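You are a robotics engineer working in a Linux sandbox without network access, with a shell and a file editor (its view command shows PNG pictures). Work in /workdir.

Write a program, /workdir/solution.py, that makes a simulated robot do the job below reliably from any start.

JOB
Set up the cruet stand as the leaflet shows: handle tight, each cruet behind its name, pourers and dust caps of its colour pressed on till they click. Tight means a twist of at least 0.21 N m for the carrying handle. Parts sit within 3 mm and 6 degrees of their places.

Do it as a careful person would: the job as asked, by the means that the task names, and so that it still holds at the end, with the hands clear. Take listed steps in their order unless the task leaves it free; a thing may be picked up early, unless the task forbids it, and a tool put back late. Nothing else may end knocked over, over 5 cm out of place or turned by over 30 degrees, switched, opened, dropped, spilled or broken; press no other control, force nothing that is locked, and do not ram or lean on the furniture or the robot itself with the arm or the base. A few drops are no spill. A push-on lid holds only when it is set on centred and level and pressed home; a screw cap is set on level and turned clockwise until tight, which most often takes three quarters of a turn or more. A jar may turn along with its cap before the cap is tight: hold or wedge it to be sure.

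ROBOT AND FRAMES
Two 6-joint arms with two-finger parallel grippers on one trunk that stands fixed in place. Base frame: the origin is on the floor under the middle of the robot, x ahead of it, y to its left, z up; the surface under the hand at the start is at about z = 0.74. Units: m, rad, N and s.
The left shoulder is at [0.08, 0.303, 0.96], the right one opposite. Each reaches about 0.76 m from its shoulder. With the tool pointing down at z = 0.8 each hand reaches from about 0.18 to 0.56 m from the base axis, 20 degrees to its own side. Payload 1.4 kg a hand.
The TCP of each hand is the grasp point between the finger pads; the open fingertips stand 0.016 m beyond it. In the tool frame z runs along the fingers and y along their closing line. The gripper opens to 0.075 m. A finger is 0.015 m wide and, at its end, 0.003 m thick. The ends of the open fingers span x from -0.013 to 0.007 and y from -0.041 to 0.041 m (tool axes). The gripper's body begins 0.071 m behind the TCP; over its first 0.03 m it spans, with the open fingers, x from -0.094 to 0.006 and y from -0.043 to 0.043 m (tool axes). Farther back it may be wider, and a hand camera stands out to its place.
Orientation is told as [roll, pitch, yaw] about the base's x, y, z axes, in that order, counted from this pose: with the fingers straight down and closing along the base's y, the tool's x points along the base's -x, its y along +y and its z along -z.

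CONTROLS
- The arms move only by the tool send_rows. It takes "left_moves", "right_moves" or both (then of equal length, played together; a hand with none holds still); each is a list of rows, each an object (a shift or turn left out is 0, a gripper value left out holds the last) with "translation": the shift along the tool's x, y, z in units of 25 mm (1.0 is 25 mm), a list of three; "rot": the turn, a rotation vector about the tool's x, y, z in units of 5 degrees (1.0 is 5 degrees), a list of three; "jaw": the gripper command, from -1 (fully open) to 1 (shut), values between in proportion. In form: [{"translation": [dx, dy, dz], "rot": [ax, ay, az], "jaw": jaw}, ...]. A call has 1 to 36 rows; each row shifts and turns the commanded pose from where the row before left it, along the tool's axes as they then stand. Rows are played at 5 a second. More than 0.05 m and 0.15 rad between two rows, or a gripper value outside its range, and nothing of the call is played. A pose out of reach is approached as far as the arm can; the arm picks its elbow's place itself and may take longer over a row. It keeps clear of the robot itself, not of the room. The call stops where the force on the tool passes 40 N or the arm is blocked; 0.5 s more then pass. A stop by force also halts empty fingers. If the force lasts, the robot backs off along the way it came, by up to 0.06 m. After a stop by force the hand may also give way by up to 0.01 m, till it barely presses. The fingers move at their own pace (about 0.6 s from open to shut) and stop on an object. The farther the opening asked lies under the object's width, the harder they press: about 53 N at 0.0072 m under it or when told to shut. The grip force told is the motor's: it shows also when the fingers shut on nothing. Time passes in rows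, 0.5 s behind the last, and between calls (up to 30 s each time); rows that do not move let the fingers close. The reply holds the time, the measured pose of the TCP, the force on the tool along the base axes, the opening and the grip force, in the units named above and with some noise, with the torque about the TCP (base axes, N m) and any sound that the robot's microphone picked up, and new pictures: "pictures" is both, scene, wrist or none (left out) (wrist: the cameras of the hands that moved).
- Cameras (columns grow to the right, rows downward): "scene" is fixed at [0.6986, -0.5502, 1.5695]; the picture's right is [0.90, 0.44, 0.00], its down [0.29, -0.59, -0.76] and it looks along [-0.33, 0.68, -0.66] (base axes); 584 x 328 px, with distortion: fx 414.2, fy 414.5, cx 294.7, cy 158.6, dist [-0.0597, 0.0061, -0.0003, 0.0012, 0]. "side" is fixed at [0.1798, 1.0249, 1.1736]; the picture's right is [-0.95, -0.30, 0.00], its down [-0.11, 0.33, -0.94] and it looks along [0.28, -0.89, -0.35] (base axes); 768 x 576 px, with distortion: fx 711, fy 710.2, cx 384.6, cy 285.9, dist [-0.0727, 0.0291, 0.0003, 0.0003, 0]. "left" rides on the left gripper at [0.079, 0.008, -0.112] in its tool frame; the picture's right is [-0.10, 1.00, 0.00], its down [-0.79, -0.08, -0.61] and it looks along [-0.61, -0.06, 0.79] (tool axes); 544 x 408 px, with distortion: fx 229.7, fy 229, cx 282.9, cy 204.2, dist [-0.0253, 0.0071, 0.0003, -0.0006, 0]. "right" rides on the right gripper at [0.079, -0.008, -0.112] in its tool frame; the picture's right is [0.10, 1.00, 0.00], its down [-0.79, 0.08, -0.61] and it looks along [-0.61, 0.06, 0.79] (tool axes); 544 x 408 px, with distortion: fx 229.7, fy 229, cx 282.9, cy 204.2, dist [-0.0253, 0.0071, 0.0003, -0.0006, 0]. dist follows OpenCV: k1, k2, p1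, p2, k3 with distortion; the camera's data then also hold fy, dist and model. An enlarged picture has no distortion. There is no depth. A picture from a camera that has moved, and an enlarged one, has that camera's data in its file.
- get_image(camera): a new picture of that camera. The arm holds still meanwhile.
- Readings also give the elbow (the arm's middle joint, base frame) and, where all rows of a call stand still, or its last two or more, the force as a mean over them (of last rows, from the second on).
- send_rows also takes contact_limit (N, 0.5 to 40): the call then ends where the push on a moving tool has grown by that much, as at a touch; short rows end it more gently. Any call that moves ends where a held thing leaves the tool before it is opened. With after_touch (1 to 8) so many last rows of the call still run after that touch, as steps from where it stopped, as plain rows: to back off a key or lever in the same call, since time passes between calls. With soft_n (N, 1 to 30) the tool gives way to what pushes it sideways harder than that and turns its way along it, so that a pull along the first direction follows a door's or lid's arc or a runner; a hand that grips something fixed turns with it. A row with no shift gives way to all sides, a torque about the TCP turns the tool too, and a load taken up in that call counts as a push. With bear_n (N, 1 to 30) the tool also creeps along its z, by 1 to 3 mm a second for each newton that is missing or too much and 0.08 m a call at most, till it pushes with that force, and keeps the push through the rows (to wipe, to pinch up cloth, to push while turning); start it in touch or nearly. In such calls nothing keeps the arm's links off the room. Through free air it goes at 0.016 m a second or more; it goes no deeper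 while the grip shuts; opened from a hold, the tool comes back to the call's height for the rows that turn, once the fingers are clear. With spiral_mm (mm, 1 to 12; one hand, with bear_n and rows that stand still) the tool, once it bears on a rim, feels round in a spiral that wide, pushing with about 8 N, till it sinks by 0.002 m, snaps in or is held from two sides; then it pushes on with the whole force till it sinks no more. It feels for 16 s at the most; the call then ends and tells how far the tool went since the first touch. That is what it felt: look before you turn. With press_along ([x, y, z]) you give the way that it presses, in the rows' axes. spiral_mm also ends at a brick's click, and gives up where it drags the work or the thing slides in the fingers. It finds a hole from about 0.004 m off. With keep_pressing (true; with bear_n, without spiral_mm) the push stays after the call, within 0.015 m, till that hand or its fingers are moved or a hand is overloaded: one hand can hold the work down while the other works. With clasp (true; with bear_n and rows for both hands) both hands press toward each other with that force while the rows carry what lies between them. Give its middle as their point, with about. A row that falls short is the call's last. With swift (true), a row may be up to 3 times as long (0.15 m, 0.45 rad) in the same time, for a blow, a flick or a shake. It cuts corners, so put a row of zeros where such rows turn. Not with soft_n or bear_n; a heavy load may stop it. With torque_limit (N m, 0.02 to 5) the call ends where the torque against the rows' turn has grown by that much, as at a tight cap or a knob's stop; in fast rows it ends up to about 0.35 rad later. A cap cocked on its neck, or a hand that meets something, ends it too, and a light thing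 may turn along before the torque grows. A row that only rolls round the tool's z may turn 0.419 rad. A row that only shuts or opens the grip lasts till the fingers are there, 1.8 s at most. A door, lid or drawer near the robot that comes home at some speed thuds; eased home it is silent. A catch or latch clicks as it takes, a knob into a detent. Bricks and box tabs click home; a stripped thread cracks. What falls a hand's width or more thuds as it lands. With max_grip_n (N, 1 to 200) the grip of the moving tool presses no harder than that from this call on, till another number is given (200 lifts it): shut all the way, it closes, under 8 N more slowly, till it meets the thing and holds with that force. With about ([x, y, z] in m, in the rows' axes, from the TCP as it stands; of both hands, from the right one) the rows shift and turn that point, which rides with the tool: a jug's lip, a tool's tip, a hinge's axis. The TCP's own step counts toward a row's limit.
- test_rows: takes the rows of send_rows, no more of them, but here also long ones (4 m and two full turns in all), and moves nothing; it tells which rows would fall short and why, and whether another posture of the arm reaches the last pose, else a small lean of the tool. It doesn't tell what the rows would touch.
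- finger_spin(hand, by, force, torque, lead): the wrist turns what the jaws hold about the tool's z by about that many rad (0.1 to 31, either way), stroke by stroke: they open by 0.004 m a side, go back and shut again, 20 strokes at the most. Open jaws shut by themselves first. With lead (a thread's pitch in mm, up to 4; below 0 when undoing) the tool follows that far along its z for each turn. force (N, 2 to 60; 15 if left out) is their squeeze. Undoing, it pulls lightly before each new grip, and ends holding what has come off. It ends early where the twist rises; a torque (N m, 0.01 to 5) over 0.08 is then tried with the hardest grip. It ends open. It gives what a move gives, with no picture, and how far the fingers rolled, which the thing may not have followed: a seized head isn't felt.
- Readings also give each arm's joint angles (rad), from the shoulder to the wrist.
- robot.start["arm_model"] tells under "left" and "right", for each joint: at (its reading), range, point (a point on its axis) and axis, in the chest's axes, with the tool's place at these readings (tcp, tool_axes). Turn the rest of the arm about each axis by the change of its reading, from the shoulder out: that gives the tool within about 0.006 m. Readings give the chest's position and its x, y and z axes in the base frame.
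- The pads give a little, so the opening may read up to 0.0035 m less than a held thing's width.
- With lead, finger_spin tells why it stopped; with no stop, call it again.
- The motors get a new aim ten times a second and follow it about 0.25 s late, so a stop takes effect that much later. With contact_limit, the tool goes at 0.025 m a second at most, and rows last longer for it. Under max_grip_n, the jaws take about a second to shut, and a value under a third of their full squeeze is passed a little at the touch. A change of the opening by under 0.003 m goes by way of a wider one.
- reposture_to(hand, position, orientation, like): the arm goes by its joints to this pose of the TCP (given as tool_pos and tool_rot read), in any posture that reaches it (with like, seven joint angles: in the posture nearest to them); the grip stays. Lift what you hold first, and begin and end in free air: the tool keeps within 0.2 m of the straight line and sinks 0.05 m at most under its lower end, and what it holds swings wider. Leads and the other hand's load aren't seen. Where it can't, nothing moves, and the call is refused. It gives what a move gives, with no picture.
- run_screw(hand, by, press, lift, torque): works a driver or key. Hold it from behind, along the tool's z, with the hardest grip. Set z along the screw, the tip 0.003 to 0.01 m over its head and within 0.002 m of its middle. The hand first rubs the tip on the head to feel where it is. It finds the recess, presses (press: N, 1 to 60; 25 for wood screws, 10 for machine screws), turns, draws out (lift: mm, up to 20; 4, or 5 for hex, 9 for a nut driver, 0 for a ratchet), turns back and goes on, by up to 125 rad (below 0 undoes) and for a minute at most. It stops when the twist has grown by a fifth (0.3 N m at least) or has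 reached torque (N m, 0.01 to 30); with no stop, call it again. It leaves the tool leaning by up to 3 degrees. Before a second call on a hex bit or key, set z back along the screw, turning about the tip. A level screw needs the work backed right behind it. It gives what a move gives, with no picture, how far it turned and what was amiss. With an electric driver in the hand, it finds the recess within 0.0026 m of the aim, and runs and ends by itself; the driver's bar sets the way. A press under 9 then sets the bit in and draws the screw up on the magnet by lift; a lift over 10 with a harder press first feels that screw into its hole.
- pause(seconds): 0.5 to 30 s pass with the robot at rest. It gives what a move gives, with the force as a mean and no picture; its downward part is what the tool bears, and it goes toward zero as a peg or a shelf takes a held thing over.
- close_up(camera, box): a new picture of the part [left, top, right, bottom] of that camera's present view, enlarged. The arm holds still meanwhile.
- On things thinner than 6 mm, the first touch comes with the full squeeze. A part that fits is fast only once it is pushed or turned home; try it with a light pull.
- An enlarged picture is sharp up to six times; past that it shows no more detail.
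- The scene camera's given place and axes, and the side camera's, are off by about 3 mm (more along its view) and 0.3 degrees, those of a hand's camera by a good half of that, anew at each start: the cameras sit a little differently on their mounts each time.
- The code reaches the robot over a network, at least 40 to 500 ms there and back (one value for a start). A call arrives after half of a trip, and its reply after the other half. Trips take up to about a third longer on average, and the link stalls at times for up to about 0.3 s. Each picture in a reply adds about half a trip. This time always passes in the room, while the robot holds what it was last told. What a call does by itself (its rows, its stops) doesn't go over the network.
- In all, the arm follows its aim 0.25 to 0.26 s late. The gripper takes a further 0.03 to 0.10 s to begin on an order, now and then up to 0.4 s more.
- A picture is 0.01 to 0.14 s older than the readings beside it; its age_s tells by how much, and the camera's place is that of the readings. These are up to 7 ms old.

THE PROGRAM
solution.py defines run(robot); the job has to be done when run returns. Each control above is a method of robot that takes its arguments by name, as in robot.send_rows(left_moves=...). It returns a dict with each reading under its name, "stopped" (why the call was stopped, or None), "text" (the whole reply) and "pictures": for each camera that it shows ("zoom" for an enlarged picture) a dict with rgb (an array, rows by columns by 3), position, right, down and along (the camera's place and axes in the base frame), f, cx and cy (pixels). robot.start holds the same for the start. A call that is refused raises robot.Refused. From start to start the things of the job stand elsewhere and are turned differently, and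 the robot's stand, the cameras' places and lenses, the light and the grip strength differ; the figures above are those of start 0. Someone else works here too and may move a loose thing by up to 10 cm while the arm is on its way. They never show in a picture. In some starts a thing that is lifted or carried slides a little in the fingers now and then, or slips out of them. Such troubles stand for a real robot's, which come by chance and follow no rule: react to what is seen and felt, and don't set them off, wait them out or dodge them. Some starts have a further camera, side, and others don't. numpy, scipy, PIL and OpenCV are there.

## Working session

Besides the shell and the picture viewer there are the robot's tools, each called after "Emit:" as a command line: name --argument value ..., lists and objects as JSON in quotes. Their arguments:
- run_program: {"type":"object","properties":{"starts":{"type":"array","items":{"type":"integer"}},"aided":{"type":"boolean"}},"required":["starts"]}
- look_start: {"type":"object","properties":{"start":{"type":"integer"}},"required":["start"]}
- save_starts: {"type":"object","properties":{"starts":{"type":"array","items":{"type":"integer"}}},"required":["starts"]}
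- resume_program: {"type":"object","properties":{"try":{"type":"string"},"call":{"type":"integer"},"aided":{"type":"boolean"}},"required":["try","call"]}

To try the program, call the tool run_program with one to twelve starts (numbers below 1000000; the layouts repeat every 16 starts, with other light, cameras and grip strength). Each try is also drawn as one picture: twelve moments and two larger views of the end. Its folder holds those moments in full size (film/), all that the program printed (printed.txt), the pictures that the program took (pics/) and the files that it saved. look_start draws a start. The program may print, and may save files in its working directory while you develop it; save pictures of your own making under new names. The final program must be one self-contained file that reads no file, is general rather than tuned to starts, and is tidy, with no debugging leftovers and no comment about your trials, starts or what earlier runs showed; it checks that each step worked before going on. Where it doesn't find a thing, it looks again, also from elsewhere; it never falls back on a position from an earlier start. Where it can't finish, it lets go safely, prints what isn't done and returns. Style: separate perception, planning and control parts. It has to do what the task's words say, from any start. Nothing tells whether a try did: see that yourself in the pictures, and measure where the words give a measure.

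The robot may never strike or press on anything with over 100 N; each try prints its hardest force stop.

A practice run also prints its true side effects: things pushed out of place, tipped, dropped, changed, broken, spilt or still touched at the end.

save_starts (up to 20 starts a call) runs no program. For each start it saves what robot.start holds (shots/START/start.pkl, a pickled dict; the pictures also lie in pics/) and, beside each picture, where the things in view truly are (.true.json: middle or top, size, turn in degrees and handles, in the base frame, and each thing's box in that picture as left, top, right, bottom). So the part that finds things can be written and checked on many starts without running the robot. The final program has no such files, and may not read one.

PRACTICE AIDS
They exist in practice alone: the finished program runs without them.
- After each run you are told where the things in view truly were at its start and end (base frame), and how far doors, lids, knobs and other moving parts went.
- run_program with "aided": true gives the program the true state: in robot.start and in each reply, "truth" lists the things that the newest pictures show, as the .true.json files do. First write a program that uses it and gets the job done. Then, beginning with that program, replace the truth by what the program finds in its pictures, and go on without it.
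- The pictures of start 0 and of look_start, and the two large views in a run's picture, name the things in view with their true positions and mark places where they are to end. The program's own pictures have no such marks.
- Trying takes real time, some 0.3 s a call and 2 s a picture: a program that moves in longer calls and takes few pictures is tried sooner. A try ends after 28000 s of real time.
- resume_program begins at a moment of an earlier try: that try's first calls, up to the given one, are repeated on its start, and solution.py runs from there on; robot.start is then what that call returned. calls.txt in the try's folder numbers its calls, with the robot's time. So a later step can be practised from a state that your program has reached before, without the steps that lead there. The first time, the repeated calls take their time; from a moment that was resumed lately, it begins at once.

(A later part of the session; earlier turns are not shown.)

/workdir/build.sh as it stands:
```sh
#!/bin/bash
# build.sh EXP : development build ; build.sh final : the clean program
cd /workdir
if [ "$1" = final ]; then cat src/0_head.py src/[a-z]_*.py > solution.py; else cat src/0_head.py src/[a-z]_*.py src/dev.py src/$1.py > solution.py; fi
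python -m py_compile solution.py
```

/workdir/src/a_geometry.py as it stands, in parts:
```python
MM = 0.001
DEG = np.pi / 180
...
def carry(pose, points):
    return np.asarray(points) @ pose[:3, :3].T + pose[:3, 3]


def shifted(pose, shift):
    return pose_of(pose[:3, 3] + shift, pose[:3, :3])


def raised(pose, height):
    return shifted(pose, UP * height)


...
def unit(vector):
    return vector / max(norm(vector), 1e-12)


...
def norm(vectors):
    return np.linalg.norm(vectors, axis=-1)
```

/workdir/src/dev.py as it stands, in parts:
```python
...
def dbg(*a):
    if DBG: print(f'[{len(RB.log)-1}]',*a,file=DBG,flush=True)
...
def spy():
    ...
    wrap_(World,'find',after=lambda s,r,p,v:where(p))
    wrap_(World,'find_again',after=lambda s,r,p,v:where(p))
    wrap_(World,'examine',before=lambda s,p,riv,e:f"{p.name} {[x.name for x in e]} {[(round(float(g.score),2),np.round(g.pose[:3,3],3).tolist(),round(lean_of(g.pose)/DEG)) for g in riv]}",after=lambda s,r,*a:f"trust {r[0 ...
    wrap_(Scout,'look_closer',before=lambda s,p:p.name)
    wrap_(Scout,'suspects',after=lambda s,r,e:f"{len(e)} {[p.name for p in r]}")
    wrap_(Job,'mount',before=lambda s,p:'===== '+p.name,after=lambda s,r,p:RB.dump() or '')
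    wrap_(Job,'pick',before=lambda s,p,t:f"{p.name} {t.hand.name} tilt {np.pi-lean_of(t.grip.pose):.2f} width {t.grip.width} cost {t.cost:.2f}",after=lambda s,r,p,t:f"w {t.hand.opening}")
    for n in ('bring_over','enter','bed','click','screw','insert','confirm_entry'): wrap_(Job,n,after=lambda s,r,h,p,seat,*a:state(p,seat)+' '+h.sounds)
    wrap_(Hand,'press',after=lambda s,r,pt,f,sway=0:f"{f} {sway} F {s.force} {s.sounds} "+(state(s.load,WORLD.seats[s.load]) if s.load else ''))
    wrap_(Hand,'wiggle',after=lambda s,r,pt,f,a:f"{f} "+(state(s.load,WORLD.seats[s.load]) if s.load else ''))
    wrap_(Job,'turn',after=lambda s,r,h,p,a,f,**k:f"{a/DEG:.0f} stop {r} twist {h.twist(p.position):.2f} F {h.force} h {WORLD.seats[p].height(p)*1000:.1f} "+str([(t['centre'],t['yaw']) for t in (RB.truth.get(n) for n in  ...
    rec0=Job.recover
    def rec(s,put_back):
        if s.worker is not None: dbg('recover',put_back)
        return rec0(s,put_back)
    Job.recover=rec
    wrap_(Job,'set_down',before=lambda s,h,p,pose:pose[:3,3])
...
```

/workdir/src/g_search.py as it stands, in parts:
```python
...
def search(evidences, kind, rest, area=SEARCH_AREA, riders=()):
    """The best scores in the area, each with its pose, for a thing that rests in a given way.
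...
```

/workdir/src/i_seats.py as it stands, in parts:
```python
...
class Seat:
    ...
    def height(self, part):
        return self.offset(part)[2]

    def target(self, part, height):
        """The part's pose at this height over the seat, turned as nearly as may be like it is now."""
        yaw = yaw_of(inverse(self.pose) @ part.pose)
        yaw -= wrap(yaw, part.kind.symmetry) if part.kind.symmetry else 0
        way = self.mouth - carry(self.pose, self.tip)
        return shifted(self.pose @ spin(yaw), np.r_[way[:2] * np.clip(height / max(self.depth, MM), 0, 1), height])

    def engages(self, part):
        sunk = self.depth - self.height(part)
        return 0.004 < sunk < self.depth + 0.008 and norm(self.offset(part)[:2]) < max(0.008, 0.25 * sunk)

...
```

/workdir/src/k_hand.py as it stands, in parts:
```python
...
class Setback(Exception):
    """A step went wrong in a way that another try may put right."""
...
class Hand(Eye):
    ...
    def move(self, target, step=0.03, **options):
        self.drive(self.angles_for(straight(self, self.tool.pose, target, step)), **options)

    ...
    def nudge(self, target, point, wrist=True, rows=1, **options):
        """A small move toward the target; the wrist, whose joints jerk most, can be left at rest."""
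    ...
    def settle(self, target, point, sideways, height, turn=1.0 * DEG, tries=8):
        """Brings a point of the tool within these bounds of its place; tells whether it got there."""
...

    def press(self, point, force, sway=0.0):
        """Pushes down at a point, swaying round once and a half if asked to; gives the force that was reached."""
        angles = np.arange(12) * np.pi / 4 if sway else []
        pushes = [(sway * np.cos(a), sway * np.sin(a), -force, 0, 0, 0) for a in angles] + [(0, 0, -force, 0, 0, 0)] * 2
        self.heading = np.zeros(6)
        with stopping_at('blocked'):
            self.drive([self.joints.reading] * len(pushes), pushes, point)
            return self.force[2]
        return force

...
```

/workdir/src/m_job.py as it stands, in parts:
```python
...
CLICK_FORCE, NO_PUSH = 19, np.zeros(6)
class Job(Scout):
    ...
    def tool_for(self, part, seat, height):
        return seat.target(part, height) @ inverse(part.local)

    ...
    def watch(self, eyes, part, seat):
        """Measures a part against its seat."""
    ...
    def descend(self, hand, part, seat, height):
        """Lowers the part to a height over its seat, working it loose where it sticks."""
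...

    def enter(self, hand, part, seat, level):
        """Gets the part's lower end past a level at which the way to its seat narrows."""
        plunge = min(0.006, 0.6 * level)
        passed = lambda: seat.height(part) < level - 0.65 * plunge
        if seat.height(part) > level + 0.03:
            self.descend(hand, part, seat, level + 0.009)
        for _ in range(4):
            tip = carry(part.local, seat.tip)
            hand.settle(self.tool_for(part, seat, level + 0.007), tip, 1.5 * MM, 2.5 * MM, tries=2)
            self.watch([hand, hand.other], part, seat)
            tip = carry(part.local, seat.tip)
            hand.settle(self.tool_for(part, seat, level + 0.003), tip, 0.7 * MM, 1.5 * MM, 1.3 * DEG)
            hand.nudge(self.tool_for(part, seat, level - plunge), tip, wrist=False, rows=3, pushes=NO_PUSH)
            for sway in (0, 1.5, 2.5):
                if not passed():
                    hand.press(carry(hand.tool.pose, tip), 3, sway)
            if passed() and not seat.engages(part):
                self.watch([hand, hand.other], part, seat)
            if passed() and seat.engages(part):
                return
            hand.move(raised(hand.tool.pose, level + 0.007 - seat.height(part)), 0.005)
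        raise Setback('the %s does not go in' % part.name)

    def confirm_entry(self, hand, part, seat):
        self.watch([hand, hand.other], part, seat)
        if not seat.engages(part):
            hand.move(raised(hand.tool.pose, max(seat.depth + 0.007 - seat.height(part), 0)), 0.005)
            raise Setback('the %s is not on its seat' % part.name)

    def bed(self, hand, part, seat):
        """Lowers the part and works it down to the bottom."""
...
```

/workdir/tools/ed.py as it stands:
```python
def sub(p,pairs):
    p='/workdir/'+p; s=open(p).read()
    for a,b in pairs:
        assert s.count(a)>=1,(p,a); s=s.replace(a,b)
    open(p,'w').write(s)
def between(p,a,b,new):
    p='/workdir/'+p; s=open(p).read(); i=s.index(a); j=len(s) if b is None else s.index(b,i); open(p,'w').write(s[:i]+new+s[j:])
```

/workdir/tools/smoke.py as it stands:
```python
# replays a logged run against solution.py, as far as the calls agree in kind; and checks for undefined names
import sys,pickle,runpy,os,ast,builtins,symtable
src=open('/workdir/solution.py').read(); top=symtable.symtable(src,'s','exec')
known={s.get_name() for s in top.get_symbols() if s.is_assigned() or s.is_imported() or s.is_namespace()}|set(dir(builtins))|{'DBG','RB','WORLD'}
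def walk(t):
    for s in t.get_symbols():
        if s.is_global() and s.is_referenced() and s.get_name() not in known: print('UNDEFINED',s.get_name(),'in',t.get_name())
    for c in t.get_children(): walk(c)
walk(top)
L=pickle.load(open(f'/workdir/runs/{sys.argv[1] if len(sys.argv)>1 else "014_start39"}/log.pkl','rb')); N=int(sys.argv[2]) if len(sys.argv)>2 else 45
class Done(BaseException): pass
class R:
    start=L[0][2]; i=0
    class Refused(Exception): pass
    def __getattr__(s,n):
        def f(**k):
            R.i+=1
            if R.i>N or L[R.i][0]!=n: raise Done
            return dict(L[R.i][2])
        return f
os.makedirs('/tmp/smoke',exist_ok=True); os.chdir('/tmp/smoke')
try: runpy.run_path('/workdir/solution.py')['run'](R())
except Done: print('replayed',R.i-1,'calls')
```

```bash
cd /workdir && grep -n "pourer" runs/025_start546/dbg.txt | grep -v "fit" | cut -c1-200 | head -150
```

```text
17:[25] find -> green pourer  [ 0.46 -0.14  0.77] lean 0 err [-0.1  3.7  0.2]
18:[25] find -> red pourer  [ 0.46 -0.09  0.77] lean 0 err [0.6 4.1 0.2]
292:[461] mount ===== green pourer
293:[461] pick green pourer left tilt 0.60 width 0.027600000000000003 cost 0.57
301:[485] bring_over -> green pourer off [-0.   2.7 35. ] turn [ 0.9  0.2 -0. ] fast False TRUE ([2.8, 1.5, 35.0], 1, -159.0) 
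304:[494] press -> 3 0 F [0.8 0.1 2.6]  green pourer off [ 0.1  2.8 15.3] turn [-0.  -1.2 -0. ] fast False TRUE ([5.0, -0.3, 16.0], 1, -158.0)
305:[495] press -> 3 1.5 F [-1.  -0.2  1.3]  green pourer off [ 0.3  6.1 15.6] turn [-0.1 -0.5  0. ] fast False TRUE ([9.0, -1.3, 16.0], 0, -158.0)
306:[496] press -> 3 2.5 F [-1.   1.2  0.9]  green pourer off [-11.    8.6   8.9] turn [-2.8 -0.2  0. ] fast False TRUE ([12.0, 11.7, 8.0], 3, -158.0)
311:[508] press -> 3 0 F [-2.8  0.7  1. ]  green pourer off [ 0.2  2.  15.1] turn [-0.2 -0.5  0. ] fast False TRUE ([3.9, -1.3, 16.0], 1, -158.0)
312:[509] press -> 3 1.5 F [ 0.9 -0.5  3. ]  green pourer off [ 0.4  3.3 15.3] turn [-0.3 -0.3  0. ] fast False TRUE ([5.9, -1.3, 16.0], 0, -158.0)
313:[510] press -> 3 2.5 F [ 2.3 -0.9 -0.2]  green pourer off [-6.7 11.5 10.2] turn [-2.4  1.2  0. ] fast False TRUE ([15.9, 7.7, 9.0], 3, -157.0)
318:[521] press -> 3 0 F [-0.4 -0.2  2.6]  green pourer off [ 0.3  0.4 15.3] turn [-0.1 -0.9 -0. ] fast False TRUE ([3.1, -2.0, 16.0], 1, -157.0)
319:[522] press -> 3 1.5 F [-1.9  0.8  2.6]  green pourer off [ 0.9  2.  15.1] turn [-0.  -0.7 -0. ] fast False TRUE ([5.1, -2.0, 16.0], 0, -157.0)
320:[523] press -> 3 2.5 F [-0.2 -0.6  3.4]  green pourer off [ 1.6  5.  15.5] turn [ 0.  -0.1  0. ] fast False TRUE ([8.1, -3.0, 16.0], 0, -157.0)
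323:[538] press -> 3 0 F [ 1.8 -0.6  3.3]  green pourer off [-0.   0.7 15.8] turn [-0.  -0.3 -0. ] fast False TRUE ([3.2, -0.8, 16.0], 0, -157.0)
324:[539] press -> 3 1.5 F [ 1.  -0.2  1.1]  green pourer off [-0.1  1.  15.6] turn [-0.  -0.2 -0. ] fast False TRUE ([3.2, -0.8, 16.0], 0, -157.0)
325:[540] press -> 3 2.5 F [-2.3  0.6  1.4]  green pourer off [-1.1  4.1 15.5] turn [-0.4  0.5  0. ] fast False TRUE ([6.2, -0.8, 16.0], 1, -157.0)
326:[541] SETBACK the green pourer does not go in
331:[549] bring_over -> green pourer off [ 1.   1.1 35.1] turn [-0.1  0.1 -0. ] fast False TRUE ([1.2, -0.9, 35.0], 0, -119.0) 
334:[555] enter -> green pourer off [-0.8 -1.5  8.2] turn [-0.8 -2.3 -0. ] fast False TRUE ([1.6, -0.6, 9.0], 2, -119.0) 
335:[557] press -> 8 0 F [-0.1  0.7  8.1]  green pourer off [-1.6 -1.1 -0.5] turn [-0.8 -0.4 -0. ] fast False TRUE ([0.6, -0.6, 1.0], 1, -119.0)
336:[558] press -> 13 0 F [ 0.4  0.2 12.6] snap green pourer off [-2.5 -2.2 -1.8] turn [-1.  -0.7 -0. ] fast False TRUE ([0.6, 0.4, 0.0], 1, -119.0)
337:[558] click -> green pourer off [ 0.  0. -0.] turn [-0. -0.  0.] fast True TRUE ([0.6, 0.4, 0.0], 1, -119.0) snap
340:[563] insert -> green pourer off [-0.2  0.2 -0.3] turn [ 0.4 -0.2  0. ] fast True TRUE ([0.6, 0.5, 0.0], 0, -119.0) snap
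342:[563] mount ===== red pourer
343:[563] pick red pourer right tilt 0.30 width 0.027600000000000003 cost 0.26
351:[583] bring_over -> red pourer off [ 1.   4.  33.5] turn [ 0.9  0.2 -0. ] fast False TRUE ([2.0, 5.2, 33.0], 1, -2.0) 
354:[592] press -> 3 0 F [1.4 1.6 3.2]  red pourer off [ 2.1  2.2 16. ] turn [ 1.  -0.2  0. ] fast False TRUE ([4.1, 5.5, 16.0], 1, -2.0)
355:[593] press -> 3 1.5 F [-3.  -2.   0.5]  red pourer off [ 2.7  2.  16.3] turn [ 1.1 -0.1  0. ] fast False TRUE ([6.1, 4.5, 16.0], 1, -2.0)
356:[594] press -> 3 2.5 F [-2.1 -1.5  0.4]  red pourer off [ 3.8  5.8 16.5] turn [0.4 0.1 0. ] fast False TRUE ([5.1, 11.5, 17.0], 0, -1.0)
359:[604] press -> 3 0 F [-1.1 -1.8  0.8]  red pourer off [ 1.5  1.  15.7] turn [ 0.6 -0.3  0. ] fast False TRUE ([4.2, 3.4, 16.0], 1, -1.0)
360:[605] press -> 3 1.5 F [4.6 4.7 4.2]  red pourer off [ 4.7  4.8 16.2] turn [0.2 0.6 0. ] fast False TRUE ([7.2, 6.4, 16.0], 1, -1.0)
361:[606] press -> 3 2.5 F [2.8 2.3 1.8]  red pourer off [ 7.9 11.3 15. ] turn [-0.6  1.6  0. ] fast False TRUE ([11.2, 13.4, 13.0], 2, -1.0)
364:[615] press -> 3 0 F [-1.6 -1.5 -0.2]  red pourer off [ 0.3  0.3 16.4] turn [ 1.1 -0.4  0. ] fast False TRUE ([2.2, 3.5, 16.0], 1, -1.0)
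365:[616] press -> 3 1.5 F [3.5 1.6 1.8]  red pourer off [ 3.5  2.7 16.5] turn [0.8 0.3 0. ] fast False TRUE ([6.2, 5.5, 16.0], 1, -1.0)
366:[617] press -> 3 2.5 F [1.  1.6 0.5]  red pourer off [ 9.  10.1 14.6] turn [-0.3  1.5  0. ] fast False TRUE ([12.2, 13.5, 13.0], 2, 0.0)
369:[626] press -> 3 0 F [1.3 1.8 3.1]  red pourer off [ 0.9  1.4 16. ] turn [ 0.9 -0.3  0. ] fast False TRUE ([3.2, 3.5, 16.0], 1, 0.0)
370:[627] press -> 3 1.5 F [2.  1.  2.8]  red pourer off [ 4.   6.5 15.9] turn [0.  0.5 0. ] fast False TRUE ([6.2, 8.5, 16.0], 1, 0.0)
371:[628] press -> 3 2.5 F [-2.9 -1.  -1.1]  red pourer off [-4.7 11.6 12.6] turn [-1.1 -1.  -0. ] fast False TRUE ([-1.8, 18.5, 11.0], 2, 1.0)
372:[629] SETBACK the red pourer does not go in
377:[637] bring_over -> red pourer off [ 0.9  2.5 37. ] turn [-0.2  0.8  0. ] fast False TRUE ([1.4, 2.4, 36.0], 1, -2.0) 
380:[646] press -> 3 0 F [-1.2 -0.5  1.6]  red pourer off [ 0.   0.2 16. ] turn [ 0.9 -0.6  0. ] fast False TRUE ([2.3, 2.3, 16.0], 1, -2.0)
381:[647] press -> 3 1.5 F [-1.2  0.3  0.6]  red pourer off [ 1.9  3.3 16. ] turn [ 0.3 -0.2  0. ] fast False TRUE ([5.3, 5.3, 16.0], 0, -2.0)
382:[648] press -> 3 2.5 F [1.6 1.8 2.8]  red pourer off [ 5.2 10.7 16.7] turn [-1.2  0.7  0. ] fast False TRUE ([7.3, 14.3, 16.0], 2, -2.0)
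385:[658] press -> 3 0 F [-0.9 -0.9  1.7]  red pourer off [ 1.2  0.9 16.4] turn [ 0.7 -0.3  0. ] fast False TRUE ([4.3, 3.4, 16.0], 1, -3.0)
386:[659] press -> 3 1.5 F [-0.5  0.8  1.8]  red pourer off [ 3.   5.1 16.6] turn [-0.2  0.1  0. ] fast False TRUE ([5.3, 7.4, 16.0], 0, -2.0)
387:[660] press -> 3 2.5 F [0.7 2.8 3.6]  red pourer off [ 1.5  9.7 16.9] turn [-1.3 -0.1 -0. ] fast False TRUE ([2.3, 14.4, 16.0], 1, -2.0)
390:[670] press -> 3 0 F [1.6 1.8 3.7]  red pourer off [ 1.4  0.5 16. ] turn [ 0.6 -0.4  0. ] fast False TRUE ([3.3, 2.4, 16.0], 1, -3.0)
391:[671] press -> 3 1.5 F [-2.6 -2.1 -0.1]  red pourer off [ 3.4  2.3 16.7] turn [0.4 0.1 0. ] fast False TRUE ([7.3, 3.4, 16.0], 1, -3.0)
392:[672] press -> 3 2.5 F [0.6 1.9 2. ]  red pourer off [ 0.8  6.1 16.3] turn [-0.5 -0.3 -0. ] fast False TRUE ([1.3, 11.4, 16.0], 1, -2.0)
395:[683] press -> 3 0 F [2.  0.4 5. ]  red pourer off [ 0.4  1.7 16.1] turn [0.3 0.1 0. ] fast False TRUE ([2.4, 3.4, 16.0], 0, -3.0)
396:[684] press -> 3 1.5 F [-3.1 -2.4  1.1]  red pourer off [ 1.6  1.3 15.9] turn [0.5 0.4 0. ] fast False TRUE ([4.4, 3.4, 16.0], 1, -3.0)
397:[685] press -> 3 2.5 F [1.4 2.  3.1]  red pourer off [ 6.3  6.5 16.3] turn [-0.4  1.6  0. ] fast False TRUE ([11.4, 6.4, 16.0], 2, -3.0)
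398:[686] SETBACK the red pourer does not go in
403:[694] bring_over -> red pourer off [ 0.4  1.3 34.7] turn [0.1 0.2 0. ] fast False TRUE ([1.4, 2.4, 34.0], 0, -2.0) 
406:[702] press -> 3 0 F [1.2 1.1 2.3]  red pourer off [ 1.2  1.1 16.6] turn [-0.2  0.  -0. ] fast False TRUE ([4.4, 2.4, 16.0], 0, -2.0)
407:[703] press -> 3 1.5 F [-2.6 -1.6  0.2]  red pourer off [ 4.7  2.4 16.8] turn [-0.3  0.8  0. ] fast False TRUE ([7.4, 3.4, 16.0], 1, -2.0)
408:[704] press -> 3 2.5 F [0.9 0.5 1.3]  red pourer off [ 1.2 -1.8 12.1] turn [ 0.5 -0.   0. ] fast False TRUE ([2.4, 2.4, 11.0], 1, -2.0)
411:[716] press -> 3 0 F [1.7 1.4 3.8]  red pourer off [ 1.2  0.9 16.2] turn [0.2 0.  0. ] fast False TRUE ([3.5, 2.6, 16.0], 0, -2.0)
412:[717] press -> 3 1.5 F [2.1 1.9 3.2]  red pourer off [ 0.3  3.3 16.4] turn [-0.4 -0.2 -0. ] fast False TRUE ([2.5, 5.6, 16.0], 1, -2.0)
413:[718] press -> 3 2.5 F [-1.1  0.1  1.7]  red pourer off [ 0.9  9.2 16.3] turn [-1.6 -0.1 -0. ] fast False TRUE ([1.5, 12.6, 16.0], 2, -2.0)
416:[726] press -> 3 0 F [-1.2 -0.3  2.1]  red pourer off [ 1.4  0.8 15.9] turn [ 0.3 -0.5  0. ] fast False TRUE ([3.4, 1.4, 16.0], 1, -2.0)
417:[727] press -> 3 1.5 F [ 0.3 -0.1  1.3]  red pourer off [ 4.1  2.2 15.9] turn [ 0.1 -0.2 -0. ] fast False TRUE ([7.4, 3.4, 16.0], 0, -3.0)
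418:[728] press -> 3 2.5 F [2.4 2.2 2. ]  red pourer off [10.8 10.5 12.2] turn [-1.1  1.1  0. ] fast False TRUE ([14.4, 11.4, 11.0], 2, -2.0)
421:[737] press -> 3 0 F [ 0.5 -1.8  2. ]  red pourer off [ 0.4 -0.2 15.9] turn [ 0.7 -0.3  0. ] fast False TRUE ([2.3, 3.3, 16.0], 1, -2.0)
422:[738] press -> 3 1.5 F [-3.7 -3.4 -1.8]  red pourer off [-2.  -2.9 11.3] turn [ 1.6 -1.   0. ] fast False TRUE ([-0.7, 1.3, 11.0], 2, -2.0)
423:[738] enter -> red pourer off [-2.  -2.9 11.3] turn [ 1.6 -1.   0. ] fast False TRUE ([-0.7, 1.3, 11.0], 2, -2.0) 
424:[740] press -> 8 0 F [1.8 2.3 8.4]  red pourer off [-1.2 -1.7  0.5] turn [ 0.6 -0.   0. ] fast False TRUE ([0.3, 1.3, 1.0], 1, -2.0)
425:[741] press -> 13 0 F [-0.8 -1.4 11.1] snap red pourer off [-1.9 -2.6 -1.4] turn [ 0.8 -0.2  0. ] fast False TRUE ([0.3, 1.3, 0.0], 1, -2.0)
426:[741] click -> red pourer off [ 0.  0. -0.] turn [ 0.  0. -0.] fast True TRUE ([0.3, 1.3, 0.0], 1, -2.0) snap
429:[746] insert -> red pourer off [-0.1  0.   0.2] turn [ 0.2 -0.   0. ] fast True TRUE ([0.2, 0.6, 0.0], 0, -2.0) snap
```

```bash
cd /workdir && cat > /tmp/st.py <<'E'
import glob,re,collections,numpy as np
C=collections.defaultdict(collections.Counter); D=collections.defaultdict(list)
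for f in sorted(glob.glob('/workdir/runs/0[12][0-9]_start*/dbg.txt')):
    seq=[]; first=None
    for l in open(f):
        m=re.search(r'pick (.*?) (left|right) tilt (\S+)',l)
        if m: part,hand,tilt=m.groups(); seq=[]
        m=re.search(r'press -> 3 (\S+) F .*off \[(.*?)\].*TRUE \(\[(.*?)\]',l)
        if m and 'wiggle' not in l:
            seq.append((m.group(1),np.array(m.group(2).split(),float),np.array(m.group(3).split(','),float)))
        if 'enter ->' in l:
            k=part.split()[-1]
            C[k][len(seq)]+=1
            if k=='pourer' and seq: D[k].append((f.split('/')[-2],hand,tilt,len(seq),seq[0][2].round(1).tolist(),seq[0][1].round(1).tolist()))
            seq=[]
        if 'bed ->' in l or 'click ->' in l: seq=[]
for k,v in C.items(): print(k,sorted(v.items()))
for d in D['pourer']:
    if d[3]>1: print(d)
E
python /tmp/st.py; sed -n 1,60p src/d_parts.py
```

```text
guard [(0, 40), (1, 19), (2, 16), (3, 2)]
handle [(0, 23), (1, 20), (2, 18), (3, 7), (4, 2), (5, 2), (6, 2), (7, 2)]
cruet [(0, 192), (1, 43), (2, 19), (3, 5), (4, 1), (8, 1), (9, 2)]
pourer [(0, 78), (1, 43), (2, 6), (3, 6), (4, 3), (6, 2), (8, 1), (9, 1), (12, 1), (19, 1), (22, 1), (35, 1)]
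cap [(0, 89), (1, 33), (2, 14), (3, 5), (6, 1)]
('011_start7', 'right', '0.45', 4, [3.0, 2.3, 16.0], [1.5, 2.8, 15.0])
('013_start0', 'left', '0.75', 3, [2.2, 1.7, 16.0], [1.7, -0.7, 14.1])
('013_start13', 'right', '0.60', 2, [-0.8, -0.6, 12.0], [1.7, -2.4, 12.4])
('013_start6', 'left', '0.45', 8, [2.9, -0.4, 16.0], [0.8, 1.7, 15.6])
('014_start35', 'right', '0.45', 2, [4.0, 2.3, 16.0], [3.0, 1.0, 15.5])
('014_start35', 'left', '0.90', 2, [3.6, -1.9, 16.0], [1.4, 1.9, 15.2])
('014_start37', 'right', '0.30', 4, [1.4, 2.6, 16.0], [-0.8, 1.0, 13.5])
('014_start39', 'left', '0.45', 2, [0.6, -2.8, 16.0], [1.1, 0.3, 15.1])
('014_start44', 'right', '0.75', 9, [3.5, 1.4, 16.0], [1.8, 1.8, 14.7])
('016_start57', 'left', '1.05', 3, [1.9, -1.7, 16.0], [0.7, -3.4, 16.5])
('016_start63', 'right', '0.60', 3, [5.5, 1.3, 16.0], [-1.7, 1.5, 14.3])
('019_start67', 'left', '0.90', 3, [4.0, 0.2, 16.0], [0.4, 4.0, 16.0])
('019_start79', 'right', '0.60', 2, [3.2, 2.4, 16.0], [1.6, 2.8, 15.9])
('019_start80', 'left', '0.90', 3, [3.8, 0.8, 16.0], [-0.3, -2.4, 14.0])
('021_start102', 'right', '0.45', 4, [-4.7, -2.1, 18.0], [-1.6, -1.7, 17.5])
('021_start91', 'right', '0.45', 2, [-0.1, -0.2, 13.0], [-0.3, 0.1, 12.3])
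('021_start91', 'left', '0.60', 3, [-2.1, -1.2, 16.0], [1.6, -1.0, 15.2])
('021_start92', 'left', '0.75', 6, [1.7, -1.9, 16.0], [0.7, 0.8, 14.7])
('021_start92', 'right', '0.75', 19, [3.1, 3.3, 16.0], [0.5, 1.9, 15.3])
('021_start94', 'right', '0.60', 22, [2.3, 1.1, 16.0], [-0.2, 0.2, 15.2])
('025_start546', 'left', '0.60', 12, [5.0, -0.3, 16.0], [0.1, 2.8, 15.3])
('025_start546', 'right', '0.30', 35, [4.1, 5.5, 16.0], [2.1, 2.2, 16.0])
('025_start92', 'right', '0.75', 6, [4.1, 2.7, 16.0], [1.8, 1.2, 15.8])


# ======================================================================================
# Perception: the parts, the things around them and the robot (sizes in mm)
# ======================================================================================

TABLE_Z = 0.74
BASE_HEIGHT, WELL_X, WELL_FLOOR, POST_SHOULDER, STUD_TOP = 24, 47, 16, 70, 94.3
GUARD_HEIGHT, HANDLE_LENGTH, CRUET_HEIGHT, PLUG_LENGTH, SPOUT_TOP, RACK_HEIGHT = 12, 120, 128, 16, 46, 28
LEAFLET_LEAN = 28 * DEG
GRIPPER_BALLS = np.array([(-44, 0, -130), (-45, 0, -70), (-5, 0, -15), (70, 0, -120)]) * MM
BALL_RADII = np.array([42, 35, 48, 55, 55, 60, 55, 55, 55, 80, 50, 35]) * MM


def base_shape():
    """Origin: on the table under the post. The names lie toward -y, the green one toward -x."""
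    shape = Shape().block(87.82, 44.9, 1.1, 24, 'marble', 'marble side', 0.3, y=-9.1)
    for sign, colour in ((-1, 'green'), (1, 'red')):
        shape.patch(*sorted((sign * 16.15, sign * 77.95)), -47.98, -30.16, 24.7, colour)
        shape.bore(sign * WELL_X, 0, 23.07, WELL_FLOOR, 24, 'marble side', 0.15)
        shape.lathe([(0, WELL_FLOOR, 'marble', 0), (23.07, WELL_FLOOR)], sign * WELL_X)
    shape.lathe([(7.8, 24, 'brass', 1), (7.8, POST_SHOULDER, 'brass', 0.5), (0, POST_SHOULDER)])
    shape.block(5, 5, POST_SHOULDER, 80.3, 'brass', 'brass', 0.5)
    shape.lathe([(3.8, 80.3, 'brass', 0.5), (3.8, 92.8, 'brass', 0.5), (2.9, STUD_TOP, 'brass', 0.5), (0, STUD_TOP)])
    return shape.solid_box(88, 45, 0, 25, y=-9.1).solid_rods((8, 25, 81), (4, 81, 95))


def guard_shape():
    shape = Shape().block(77, 28.95, 0, GUARD_HEIGHT, 'walnut', 'walnut side')
    for x in (-WELL_X, WELL_X):
        shape.bore(x, 0, 23.35, 0, GUARD_HEIGHT, 'walnut side')
    return shape.square_bore(5.6, 0, GUARD_HEIGHT, 'walnut side', 0.3).solid_box(77, 29, 0, GUARD_HEIGHT)


def handle_shape():
    shape = Shape().lathe([
        (0, 0, 'brass', 0), (8.9, 0, 'brass', 1), (8.9, 18, 'brass', 1), (4.45, 24, 'brass', 1),
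        (4.45, 86, 'walnut', 0.3), (8.3, 86, 'walnut', 0.3), (14.75, 91.6, 'walnut', 0.4),
        (14.75, 115.3, 'walnut', 0.4), (10.4, HANDLE_LENGTH, 'walnut', 0.4), (0, HANDLE_LENGTH)])
    return shape.solid_rods((9, 0, 22), (4.5, 22, 87), (15, 87, HANDLE_LENGTH))


def cruet_shape(colour):
    glass = colour + ' glass'
    shape = Shape().lathe([
        (0, 0, glass, 0), (20.5, 0, glass, 0.3), (22, 2, glass, 0.3), (22, 19, colour, 1), (22.2, 19, colour, 1),
        (22.2, 49, glass, 1), (22, 49, glass, 0.6), (22, 84.5, glass, 0.6), (12.5, 104.7, glass, 1),
        (12.5, CRUET_HEIGHT, glass, 1), (0, CRUET_HEIGHT)])
    return shape.solid_rods((22, 0, 89), (18, 89, 99), (12.5, 99, CRUET_HEIGHT))


def pourer_shape(colour):
    """Origin: under the collar."""
    shape = Shape().lathe([
        (0, -PLUG_LENGTH, 'rubber', 0), (7, -PLUG_LENGTH, 'rubber', 0.7), (8.75, -13, 'rubber', 0.7),
        (8.75, 0, colour, 0), (13.85, 0, colour, 1), (13.85, 10.6, colour, 1), (12.6, 11.9, colour, 1),
        (5.1, 11.9, 'steel', 0.5), (3.45, 31.5, 'steel', 0.7), (3.45, 44.1, 'steel', 0.7),
        (2.2, SPOUT_TOP, 'steel', 0.5), (0, SPOUT_TOP)])
    return shape.solid_rods((9, -PLUG_LENGTH, 0), (14, 0, 12), (4.5, 12, SPOUT_TOP))
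```

```bash
cd /workdir && grep -n "def shifted\|def raised\|def unit\|def carry" -A3 src/a_geometry.py && cat > /tmp/x.py <<'E'
from ed import *
between('src/m_job.py','    def enter(self','    def confirm_entry','''    def enter(self, hand, part, seat, level):
        """Gets the part's lower end past a level at which the way to its seat narrows. Where it lands on the rim, it is
        worked toward the middle, and the next try aims that much farther."""
        plunge, lead = min(0.006, 0.6 * level), np.zeros(3)
        passed = lambda: seat.height(part) < level - 0.65 * plunge
        tip = lambda: carry(part.local, seat.tip)
        over = lambda height: shifted(self.tool_for(part, seat, height), lead)
        if seat.height(part) > level + 0.03:
            self.descend(hand, part, seat, level + 0.009)
        for _ in range(4):
            hand.settle(over(level + 0.007), tip(), 1.5 * MM, 2.5 * MM, tries=2)
            self.watch([hand, hand.other], part, seat)
            hand.settle(over(level + 0.003), tip(), 0.7 * MM, 1.5 * MM, 1.3 * DEG)
            hand.nudge(over(level - plunge), tip(), wrist=False, rows=3, pushes=NO_PUSH)
            if not passed():
                hand.press(carry(part.pose, seat.tip), 3)
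            if not passed():
                self.watch([hand, hand.other], part, seat)
                lead = limited(lead + 0.6 * seat.way_in(part), 2.5 * MM)
            for sway in (1.5, 2.0, 2.5):
                if not passed():
                    hand.press(carry(part.pose, seat.tip), 3, sway, limited(seat.way_in(part) / (2 * MM), 1.2))
            if passed() and not seat.engages(part):
                self.watch([hand, hand.other], part, seat)
            if passed() and seat.engages(part):
                return
            hand.move(raised(hand.tool.pose, level + 0.007 - seat.height(part)), 0.005)
        raise Setback('the %s does not go in' % part.name)

''')
sub('src/i_seats.py',[('''    def engages(self, part):''','''    def way_in(self, part):
        """The level shift that would bring the part's lower end in line with the way to the seat."""
        return (carry(self.target(part, self.height(part)), self.tip) - carry(part.pose, self.tip)) * (1, 1, 0)

    def engages(self, part):''')])
sub('src/k_hand.py',[('''    def press(self, point, force, sway=0.0):
        """Pushes down at a point, swaying round once and a half if asked to; gives the force that was reached."""
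        angles = np.arange(12) * np.pi / 4 if sway else []
        pushes = [(sway * np.cos(a), sway * np.sin(a), -force, 0, 0, 0) for a in angles] + [(0, 0, -force, 0, 0, 0)] * 2
''','''    def press(self, point, force, sway=0.0, urge=(0, 0)):
        """Pushes down at a point; gives the force that was reached. With sway, a sideways push of that size goes round
        once and a half, on top of a steady one, the urge."""
        angles = np.arange(12) * np.pi / 4 if sway else []
        sideways = [(urge[0] + sway * np.cos(a), urge[1] + sway * np.sin(a)) for a in angles] + [(0, 0)] * 2
        pushes = [(x, y, -force, 0, 0, 0) for x, y in sideways]
''')])
sub('src/dev.py',[("after=lambda s,r,pt,f,sway=0:f\"{f} {sway} F","after=lambda s,r,pt,f,sway=0,urge=None:f\"{f} {sway} F")])
E
cp -r src old/src_3; cd tools && PYTHONPATH=. python /tmp/x.py; cd ..; cat src/a_geometry.py | head -50; cat tools/ed.py
```

```text
43:def carry(pose, points):
44-    return np.asarray(points) @ pose[:3, :3].T + pose[:3, 3]
45-
46-
47:def shifted(pose, shift):
48-    return pose_of(pose[:3, 3] + shift, pose[:3, :3])
49-
50-
51:def raised(pose, height):
52-    return shifted(pose, UP * height)
53-
54-
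--
73:def unit(vector):
74-    return vector / max(norm(vector), 1e-12)
75-
76-
MM = 0.001
DEG = np.pi / 180
UP = np.array([0.0, 0.0, 1.0])


# ======================================================================================
# Geometry: poses are 4 x 4 matrices in the robot's base frame
# ======================================================================================

def rot_x(a):
    c, s = np.cos(a), np.sin(a)
    return np.array([[1, 0, 0], [0, c, -s], [0, s, c]])


def rot_y(a):
    c, s = np.cos(a), np.sin(a)
    return np.array([[c, 0, s], [0, 1, 0], [-s, 0, c]])


def rot_z(a):
    c, s = np.cos(a), np.sin(a)
    return np.array([[c, -s, 0], [s, c, 0], [0, 0, 1]])


def rot_of(vector):
    return cv2.Rodrigues(np.array(vector, float))[0]


def vector_of(rotation):
    return Rotation.from_matrix(rotation).as_rotvec()


def pose_of(position=(0, 0, 0), rotation=np.eye(3)):
    pose = np.eye(4)
    pose[:3, :3], pose[:3, 3] = rotation, position
    return pose


def inverse(pose):
    return pose_of(-pose[:3, :3].T @ pose[:3, 3], pose[:3, :3].T)


def carry(pose, points):
    return np.asarray(points) @ pose[:3, :3].T + pose[:3, 3]


def shifted(pose, shift):
    return pose_of(pose[:3, 3] + shift, pose[:3, :3])


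def sub(p,pairs):
    p='/workdir/'+p; s=open(p).read()
    for a,b in pairs:
        assert s.count(a)>=1,(p,a); s=s.replace(a,b)
    open(p,'w').write(s)
def between(p,a,b,new):
    p='/workdir/'+p; s=open(p).read(); i=s.index(a); j=len(s) if b is None else s.index(b,i); open(p,'w').write(s[:i]+new+s[j:])
```

```bash
cd /workdir/tools && cat > /tmp/x.py <<'E'
from ed import *
sub('src/a_geometry.py',[('''    return vector / max(norm(vector), 1e-12)
''','''    return vector / max(norm(vector), 1e-12)


def limited(vector, length):
    return unit(vector) * min(norm(vector), length)
''')])
E
PYTHONPATH=. python /tmp/x.py; cd ..; grep -n "limited" src/*.py | cut -c1-120; ./build.sh full && python tools/smoke.py 2>&1 | tail -5
```

```text
src/a_geometry.py:77:def limited(vector, length):
src/m_job.py:127:                lead = limited(lead + 0.6 * seat.way_in(part), 2.5 * MM)
src/m_job.py:130:                    hand.press(carry(part.pose, seat.tip), 3, sway, limited(seat.way_in(part) / (2 * MM
replayed 46 calls
```

Emit:
run_program --starts '[546,92,94,44,102,6]' --aided true

```text
start 546: the program ran to its end; ended at 795 s after 522 calls; force stops 0; side effects: none; picture: runs/026_start546/film.png
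truly, at the start (base frame, m): marble base middle [0.4, 0.064, 0.787], turned -90.0 degrees; walnut guard middle [0.28, 0.22, 0.746], turned -173.0 degrees; oil cruet middle [0.478, 0.227, 0.804], turned -35.0 degrees; vinegar cruet middle [0.289, 0.3, 0.804], turned 173.0 degrees; carrying handle middle [0.451, -0.207, 0.806], turned -93.0 degrees; green pourer middle [0.455, -0.148, 0.783], turned -93.0 degrees; green dust cap middle [0.306, 0.008, 0.751], turned -60.0 degrees; red pourer middle [0.458, -0.09, 0.783], turned -93.0 degrees; red dust cap middle [0.303, -0.106, 0.751], turned -87.0 degrees; peg block middle [0.454, -0.15, 0.754], turned -93.0 degrees; leaflet middle [0.643, 0.117, 0.873], turned -93.0 degrees; green name slat middle [0.33, -0.498, 0.749], turned -90.0 degrees; long dark slat middle [0.275, -0.498, 0.749], turned -90.0 degrees; long dark slat middle [0.385, -0.498, 0.749], turned -90.0 degrees; long dark slat middle [0.44, -0.498, 0.749], turned -90.0 degrees
truly, at the end (base frame, m): marble base middle [0.399, 0.064, 0.787], turned -91.0 degrees; walnut guard middle [0.408, 0.065, 0.816], turned 89.0 degrees; oil cruet middle [0.41, 0.111, 0.82], turned -131.0 degrees; vinegar cruet middle [0.408, 0.018, 0.82], turned 162.0 degrees; carrying handle middle [0.408, 0.064, 0.882], turned -11.0 degrees; green pourer middle [0.41, 0.111, 0.899], turned -123.0 degrees; green dust cap middle [0.41, 0.111, 0.927], turned -58.0 degrees; red pourer middle [0.408, 0.018, 0.899], turned -5.0 degrees; red dust cap middle [0.408, 0.018, 0.927], turned -179.0 degrees; peg block middle [0.452, -0.148, 0.754], turned -93.0 degrees; long dark slat middle [0.275, -0.498, 0.749], turned -90.0 degrees; green name slat middle [0.33, -0.498, 0.749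], turned -90.0 degrees; long dark slat middle [0.385, -0.498, 0.749], turned -90.0 degrees; long dark slat middle [0.44, -0.498, 0.749], turned -90.0 degrees; leaflet middle [0.643, 0.117, 0.873], turned -93.0 degrees; long pale slat middle [0.495, -0.498, 0.749], turned -90.0 degrees
green cap: the green cap is not where it was
The cruet stand is set up.

start 92: the program ran to its end; ended at 722 s after 488 calls; force stops 0; side effects: none; picture: runs/026_start92/film.png
truly, at the start (base frame, m): marble base middle [0.518, 0.106, 0.787], turned -78.0 degrees; walnut guard middle [0.337, 0.173, 0.746], turned -89.0 degrees; oil cruet middle [0.546, 0.3, 0.804], turned 148.0 degrees; vinegar cruet middle [0.43, 0.393, 0.804], turned 119.0 degrees; carrying handle middle [0.506, -0.188, 0.806], turned -109.0 degrees; green pourer middle [0.526, -0.131, 0.783], turned -109.0 degrees; green dust cap middle [0.426, -0.028, 0.751], turned -143.0 degrees; red pourer middle [0.545, -0.076, 0.783], turned -109.0 degrees; red dust cap middle [0.363, 0.0, 0.751], turned -90.0 degrees; long dark slat middle [0.325, -0.448, 0.749], turned -90.0 degrees; green name slat middle [0.38, -0.448, 0.749], turned -90.0 degrees; long dark slat middle [0.435, -0.448, 0.749], turned -90.0 degrees; long dark slat middle [0.49, -0.448, 0.749], turned -90.0 degrees; floor board middle [0.325, -0.673, 0.747], turned -90.0 degrees; floor board middle [0.387, -0.673, 0.747], turned -90.0 degrees; long pale slat middle [0.545, -0.448, 0.749], turned -90.0 degrees
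truly, at the end (base frame, m): marble base middle [0.501, 0.101, 0.787], turned -90.0 degrees; walnut guard middle [0.51, 0.101, 0.816], turned -90.0 degrees; oil cruet middle [0.509, 0.148, 0.82], turned 71.0 degrees; vinegar cruet middle [0.51, 0.054, 0.82], turned 111.0 degrees; carrying handle middle [0.51, 0.101, 0.882], turned -43.0 degrees; green pourer middle [0.509, 0.148, 0.899], turned -108.0 degrees; green dust cap middle [0.509, 0.148, 0.927], turned -160.0 degrees; red pourer middle [0.51, 0.054, 0.899], turned -47.0 degrees; red dust cap middle [0.51, 0.054, 0.927], turned -109.0 degrees; long dark slat middle [0.325, -0.448, 0.749], turned -90.0 degrees; green name slat middle [0.38, -0.448, 0.749], turned -90.0 degrees; peg block middle [0.524, -0.131, 0.754], turned -110.0 degrees; long dark slat middle [0.435, -0.448, 0.749], turned -90.0 degrees; long dark slat middle [0.49, -0.448, 0.749], turned -90.0 degrees; long pale slat middle [0.545, -0.448, 0.749], turned -90.0 degrees; leaflet middle [0.698, 0.145, 0.873], turned -91.0 degrees
The cruet stand is set up.

start 94: the program ran to its end; ended at 724 s after 529 calls; force stops 0; side effects: none; picture: runs/026_start94/film.png
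truly, at the start (base frame, m): marble base middle [0.54, 0.034, 0.787], turned 92.0 degrees; walnut guard middle [0.322, -0.115, 0.746], turned -135.0 degrees; oil cruet middle [0.706, 0.101, 0.804], turned -152.0 degrees; vinegar cruet middle [0.748, 0.227, 0.804], turned -21.0 degrees; carrying handle middle [0.392, -0.248, 0.806], turned -132.0 degrees; green pourer middle [0.432, -0.204, 0.783], turned -132.0 degrees; green dust cap middle [0.359, 0.006, 0.751], turned -119.0 degrees; red pourer middle [0.471, -0.16, 0.783], turned -132.0 degrees; red dust cap middle [0.408, -0.131, 0.751], turned -121.0 degrees; leaflet middle [0.331, -0.643, 0.873], turned -135.0 degrees; long pale slat middle [0.21, -0.49, 0.749], turned -135.0 degrees; long dark slat middle [0.249, -0.529, 0.749], turned -135.0 degrees; long dark slat middle [0.171, -0.451, 0.749], turned -135.0 degrees; long dark slat middle [0.132, -0.412, 0.749], turned -135.0 degrees; green name slat middle [0.093, -0.373, 0.749], turned -135.0 degrees; long dark slat middle [0.054, -0.334, 0.749], turned -135.0 degrees
truly, at the end (base frame, m): marble base middle [0.539, 0.034, 0.787], turned 92.0 degrees; walnut guard middle [0.531, 0.033, 0.816], turned -88.0 degrees; oil cruet middle [0.532, -0.014, 0.82], turned -104.0 degrees; vinegar cruet middle [0.529, 0.08, 0.82], turned -101.0 degrees; carrying handle middle [0.53, 0.033, 0.882], turned -51.0 degrees; green pourer middle [0.532, -0.014, 0.899], turned -70.0 degrees; green dust cap middle [0.532, -0.014, 0.927], turned -107.0 degrees; red pourer middle [0.529, 0.08, 0.899], turned -147.0 degrees; red dust cap middle [0.529, 0.08, 0.927], turned 175.0 degrees; peg block middle [0.43, -0.204, 0.754], turned -131.0 degrees; green name slat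 middle [0.093, -0.373, 0.749], turned -135.0 degrees; long dark slat middle [0.132, -0.412, 0.749], turned -135.0 degrees; long dark slat middle [0.054, -0.334, 0.749], turned -135.0 degrees; long dark slat middle [0.171, -0.451, 0.749], turned -135.0 degrees; long pale slat middle [0.21, -0.49, 0.749], turned -135.0 degrees; long dark slat middle [0.249, -0.529, 0.749], turned -135.0 degrees
The cruet stand is set up.

start 44: the program ran to its end; ended at 781 s after 496 calls; force stops 0; side effects: none; picture: runs/026_start44/film.png
truly, at the start (base frame, m): marble base middle [0.518, 0.106, 0.787], turned -78.0 degrees; walnut guard middle [0.337, 0.174, 0.746], turned -89.0 degrees; oil cruet middle [0.546, 0.3, 0.804], turned 148.0 degrees; vinegar cruet middle [0.43, 0.393, 0.804], turned 119.0 degrees; carrying handle middle [0.506, -0.187, 0.806], turned -109.0 degrees; green pourer middle [0.526, -0.131, 0.783], turned -109.0 degrees; green dust cap middle [0.426, -0.028, 0.751], turned -143.0 degrees; red pourer middle [0.545, -0.076, 0.783], turned -109.0 degrees; red dust cap middle [0.363, 0.0, 0.751], turned -90.0 degrees; long dark slat middle [0.325, -0.448, 0.749], turned -90.0 degrees; green name slat middle [0.38, -0.448, 0.749], turned -90.0 degrees; long dark slat middle [0.435, -0.448, 0.749], turned -90.0 degrees; long dark slat middle [0.49, -0.448, 0.749], turned -90.0 degrees; floor board middle [0.325, -0.673, 0.747], turned -90.0 degrees; floor board middle [0.387, -0.673, 0.747], turned -90.0 degrees; long pale slat middle [0.545, -0.448, 0.749], turned -90.0 degrees
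truly, at the end (base frame, m): marble base middle [0.518, 0.106, 0.787], turned -78.0 degrees; walnut guard middle [0.527, 0.108, 0.816], turned -78.0 degrees; oil cruet middle [0.517, 0.153, 0.82], turned 74.0 degrees; vinegar cruet middle [0.536, 0.062, 0.82], turned 100.0 degrees; carrying handle middle [0.527, 0.108, 0.882], turned -18.0 degrees; green pourer middle [0.517, 0.153, 0.899], turned -145.0 degrees; green dust cap middle [0.517, 0.153, 0.927], turned -148.0 degrees; red pourer middle [0.536, 0.062, 0.899], turned -48.0 degrees; red dust cap middle [0.536, 0.062, 0.927], turned -79.0 degrees; long dark slat middle [0.325, -0.448, 0.749], turned -90.0 degrees; green name slat middle [0.38, -0.448, 0.749], turned -90.0 degrees; peg block middle [0.523, -0.133, 0.754], turned -110.0 degrees; long dark slat middle [0.435, -0.448, 0.749], turned -90.0 degrees; long dark slat middle [0.49, -0.448, 0.749], turned -90.0 degrees; long pale slat middle [0.545, -0.448, 0.749], turned -90.0 degrees; leaflet middle [0.698, 0.145, 0.873], turned -91.0 degrees
The cruet stand is set up.

start 102: the program ran to its end; ended at 721 s after 440 calls; force stops 0; side effects: none; picture: runs/026_start102/film.png
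truly, at the start (base frame, m): marble base middle [0.407, 0.118, 0.787], turned -84.0 degrees; walnut guard middle [0.275, 0.263, 0.746], turned -86.0 degrees; oil cruet middle [0.464, 0.301, 0.804], turned -49.0 degrees; vinegar cruet middle [0.402, 0.389, 0.804], turned -53.0 degrees; carrying handle middle [0.431, -0.182, 0.806], turned -108.0 degrees; green pourer middle [0.45, -0.125, 0.783], turned -108.0 degrees; green dust cap middle [0.264, -0.051, 0.751], turned -60.0 degrees; red pourer middle [0.467, -0.07, 0.783], turned -108.0 degrees; red dust cap middle [0.233, 0.001, 0.751], turned -67.0 degrees; green name slat middle [0.28, -0.448, 0.749], turned -90.0 degrees; long dark slat middle [0.335, -0.448, 0.749], turned -90.0 degrees; long dark slat middle [0.225, -0.448, 0.749], turned -90.0 degrees; long dark slat middle [0.39, -0.448, 0.749], turned -90.0 degrees; long pale slat middle [0.445, -0.448, 0.749], turned -90.0 degrees; long dark slat middle [0.5, -0.448, 0.749], turned -90.0 degrees; leaflet middle [0.619, 0.13, 0.873], turned -90.0 degrees
truly, at the end (base frame, m): marble base middle [0.407, 0.118, 0.787], turned -84.0 degrees; walnut guard middle [0.416, 0.119, 0.816], turned -86.0 degrees; oil cruet middle [0.412, 0.165, 0.82], turned -134.0 degrees; vinegar cruet middle [0.42, 0.072, 0.82], turned -66.0 degrees; carrying handle middle [0.416, 0.119, 0.882], turned -1.0 degrees; green pourer middle [0.412, 0.165, 0.899], turned -142.0 degrees; green dust cap middle [0.412, 0.165, 0.927], turned 105.0 degrees; red pourer middle [0.42, 0.072, 0.899], turned -23.0 degrees; red dust cap middle [0.42, 0.072, 0.927], turned 49.0 degrees; peg block middle [0.447, -0.127, 0.754], turned -109.0 degrees; green name slat middle [0.28, -0.448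, 0.749], turned -90.0 degrees; long dark slat middle [0.335, -0.448, 0.749], turned -90.0 degrees; long dark slat middle [0.225, -0.448, 0.749], turned -90.0 degrees; long dark slat middle [0.39, -0.448, 0.749], turned -90.0 degrees; long pale slat middle [0.445, -0.448, 0.749], turned -90.0 degrees; leaflet middle [0.619, 0.13, 0.873], turned -90.0 degrees
The cruet stand is set up.

start 6: the program ran to its end; ended at 684 s after 445 calls; force stops 0; side effects: none; picture: runs/026_start6/film.png
truly, at the start (base frame, m): marble base middle [0.407, 0.118, 0.787], turned -84.0 degrees; walnut guard middle [0.275, 0.263, 0.746], turned -86.0 degrees; oil cruet middle [0.464, 0.301, 0.804], turned -49.0 degrees; vinegar cruet middle [0.402, 0.389, 0.804], turned -53.0 degrees; carrying handle middle [0.431, -0.182, 0.806], turned -108.0 degrees; green pourer middle [0.45, -0.125, 0.783], turned -108.0 degrees; green dust cap middle [0.264, -0.051, 0.751], turned -60.0 degrees; red pourer middle [0.467, -0.07, 0.783], turned -108.0 degrees; red dust cap middle [0.233, 0.001, 0.751], turned -67.0 degrees; peg block middle [0.449, -0.127, 0.754], turned -108.0 degrees; leaflet middle [0.619, 0.13, 0.873], turned -90.0 degrees
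truly, at the end (base frame, m): marble base middle [0.407, 0.118, 0.787], turned -84.0 degrees; walnut guard middle [0.416, 0.119, 0.816], turned -85.0 degrees; oil cruet middle [0.412, 0.166, 0.82], turned -133.0 degrees; vinegar cruet middle [0.42, 0.073, 0.82], turned -67.0 degrees; carrying handle middle [0.416, 0.119, 0.882], turned -12.0 degrees; green pourer middle [0.412, 0.166, 0.899], turned -171.0 degrees; green dust cap middle [0.412, 0.166, 0.927], turned 37.0 degrees; red pourer middle [0.42, 0.073, 0.899], turned -32.0 degrees; red dust cap middle [0.42, 0.073, 0.927], turned -50.0 degrees; peg block middle [0.448, -0.126, 0.754], turned -108.0 degrees; green name slat middle [0.28, -0.448, 0.749], turned -90.0 degrees; long dark slat middle [0.335, -0.448, 0.749], turned -90.0 degrees; long dark slat middle [0.225, -0.448, 0.749], turned -90.0 degrees; long dark slat middle [0.39, -0.448, 0.749], turned -90.0 degrees; long pale slat middle [0.445, -0.448, 0.749], turned -90.0 degrees; leaflet middle [0.619, 0.13, 0.873], turned -90.0 degrees
The cruet stand is set up.
```

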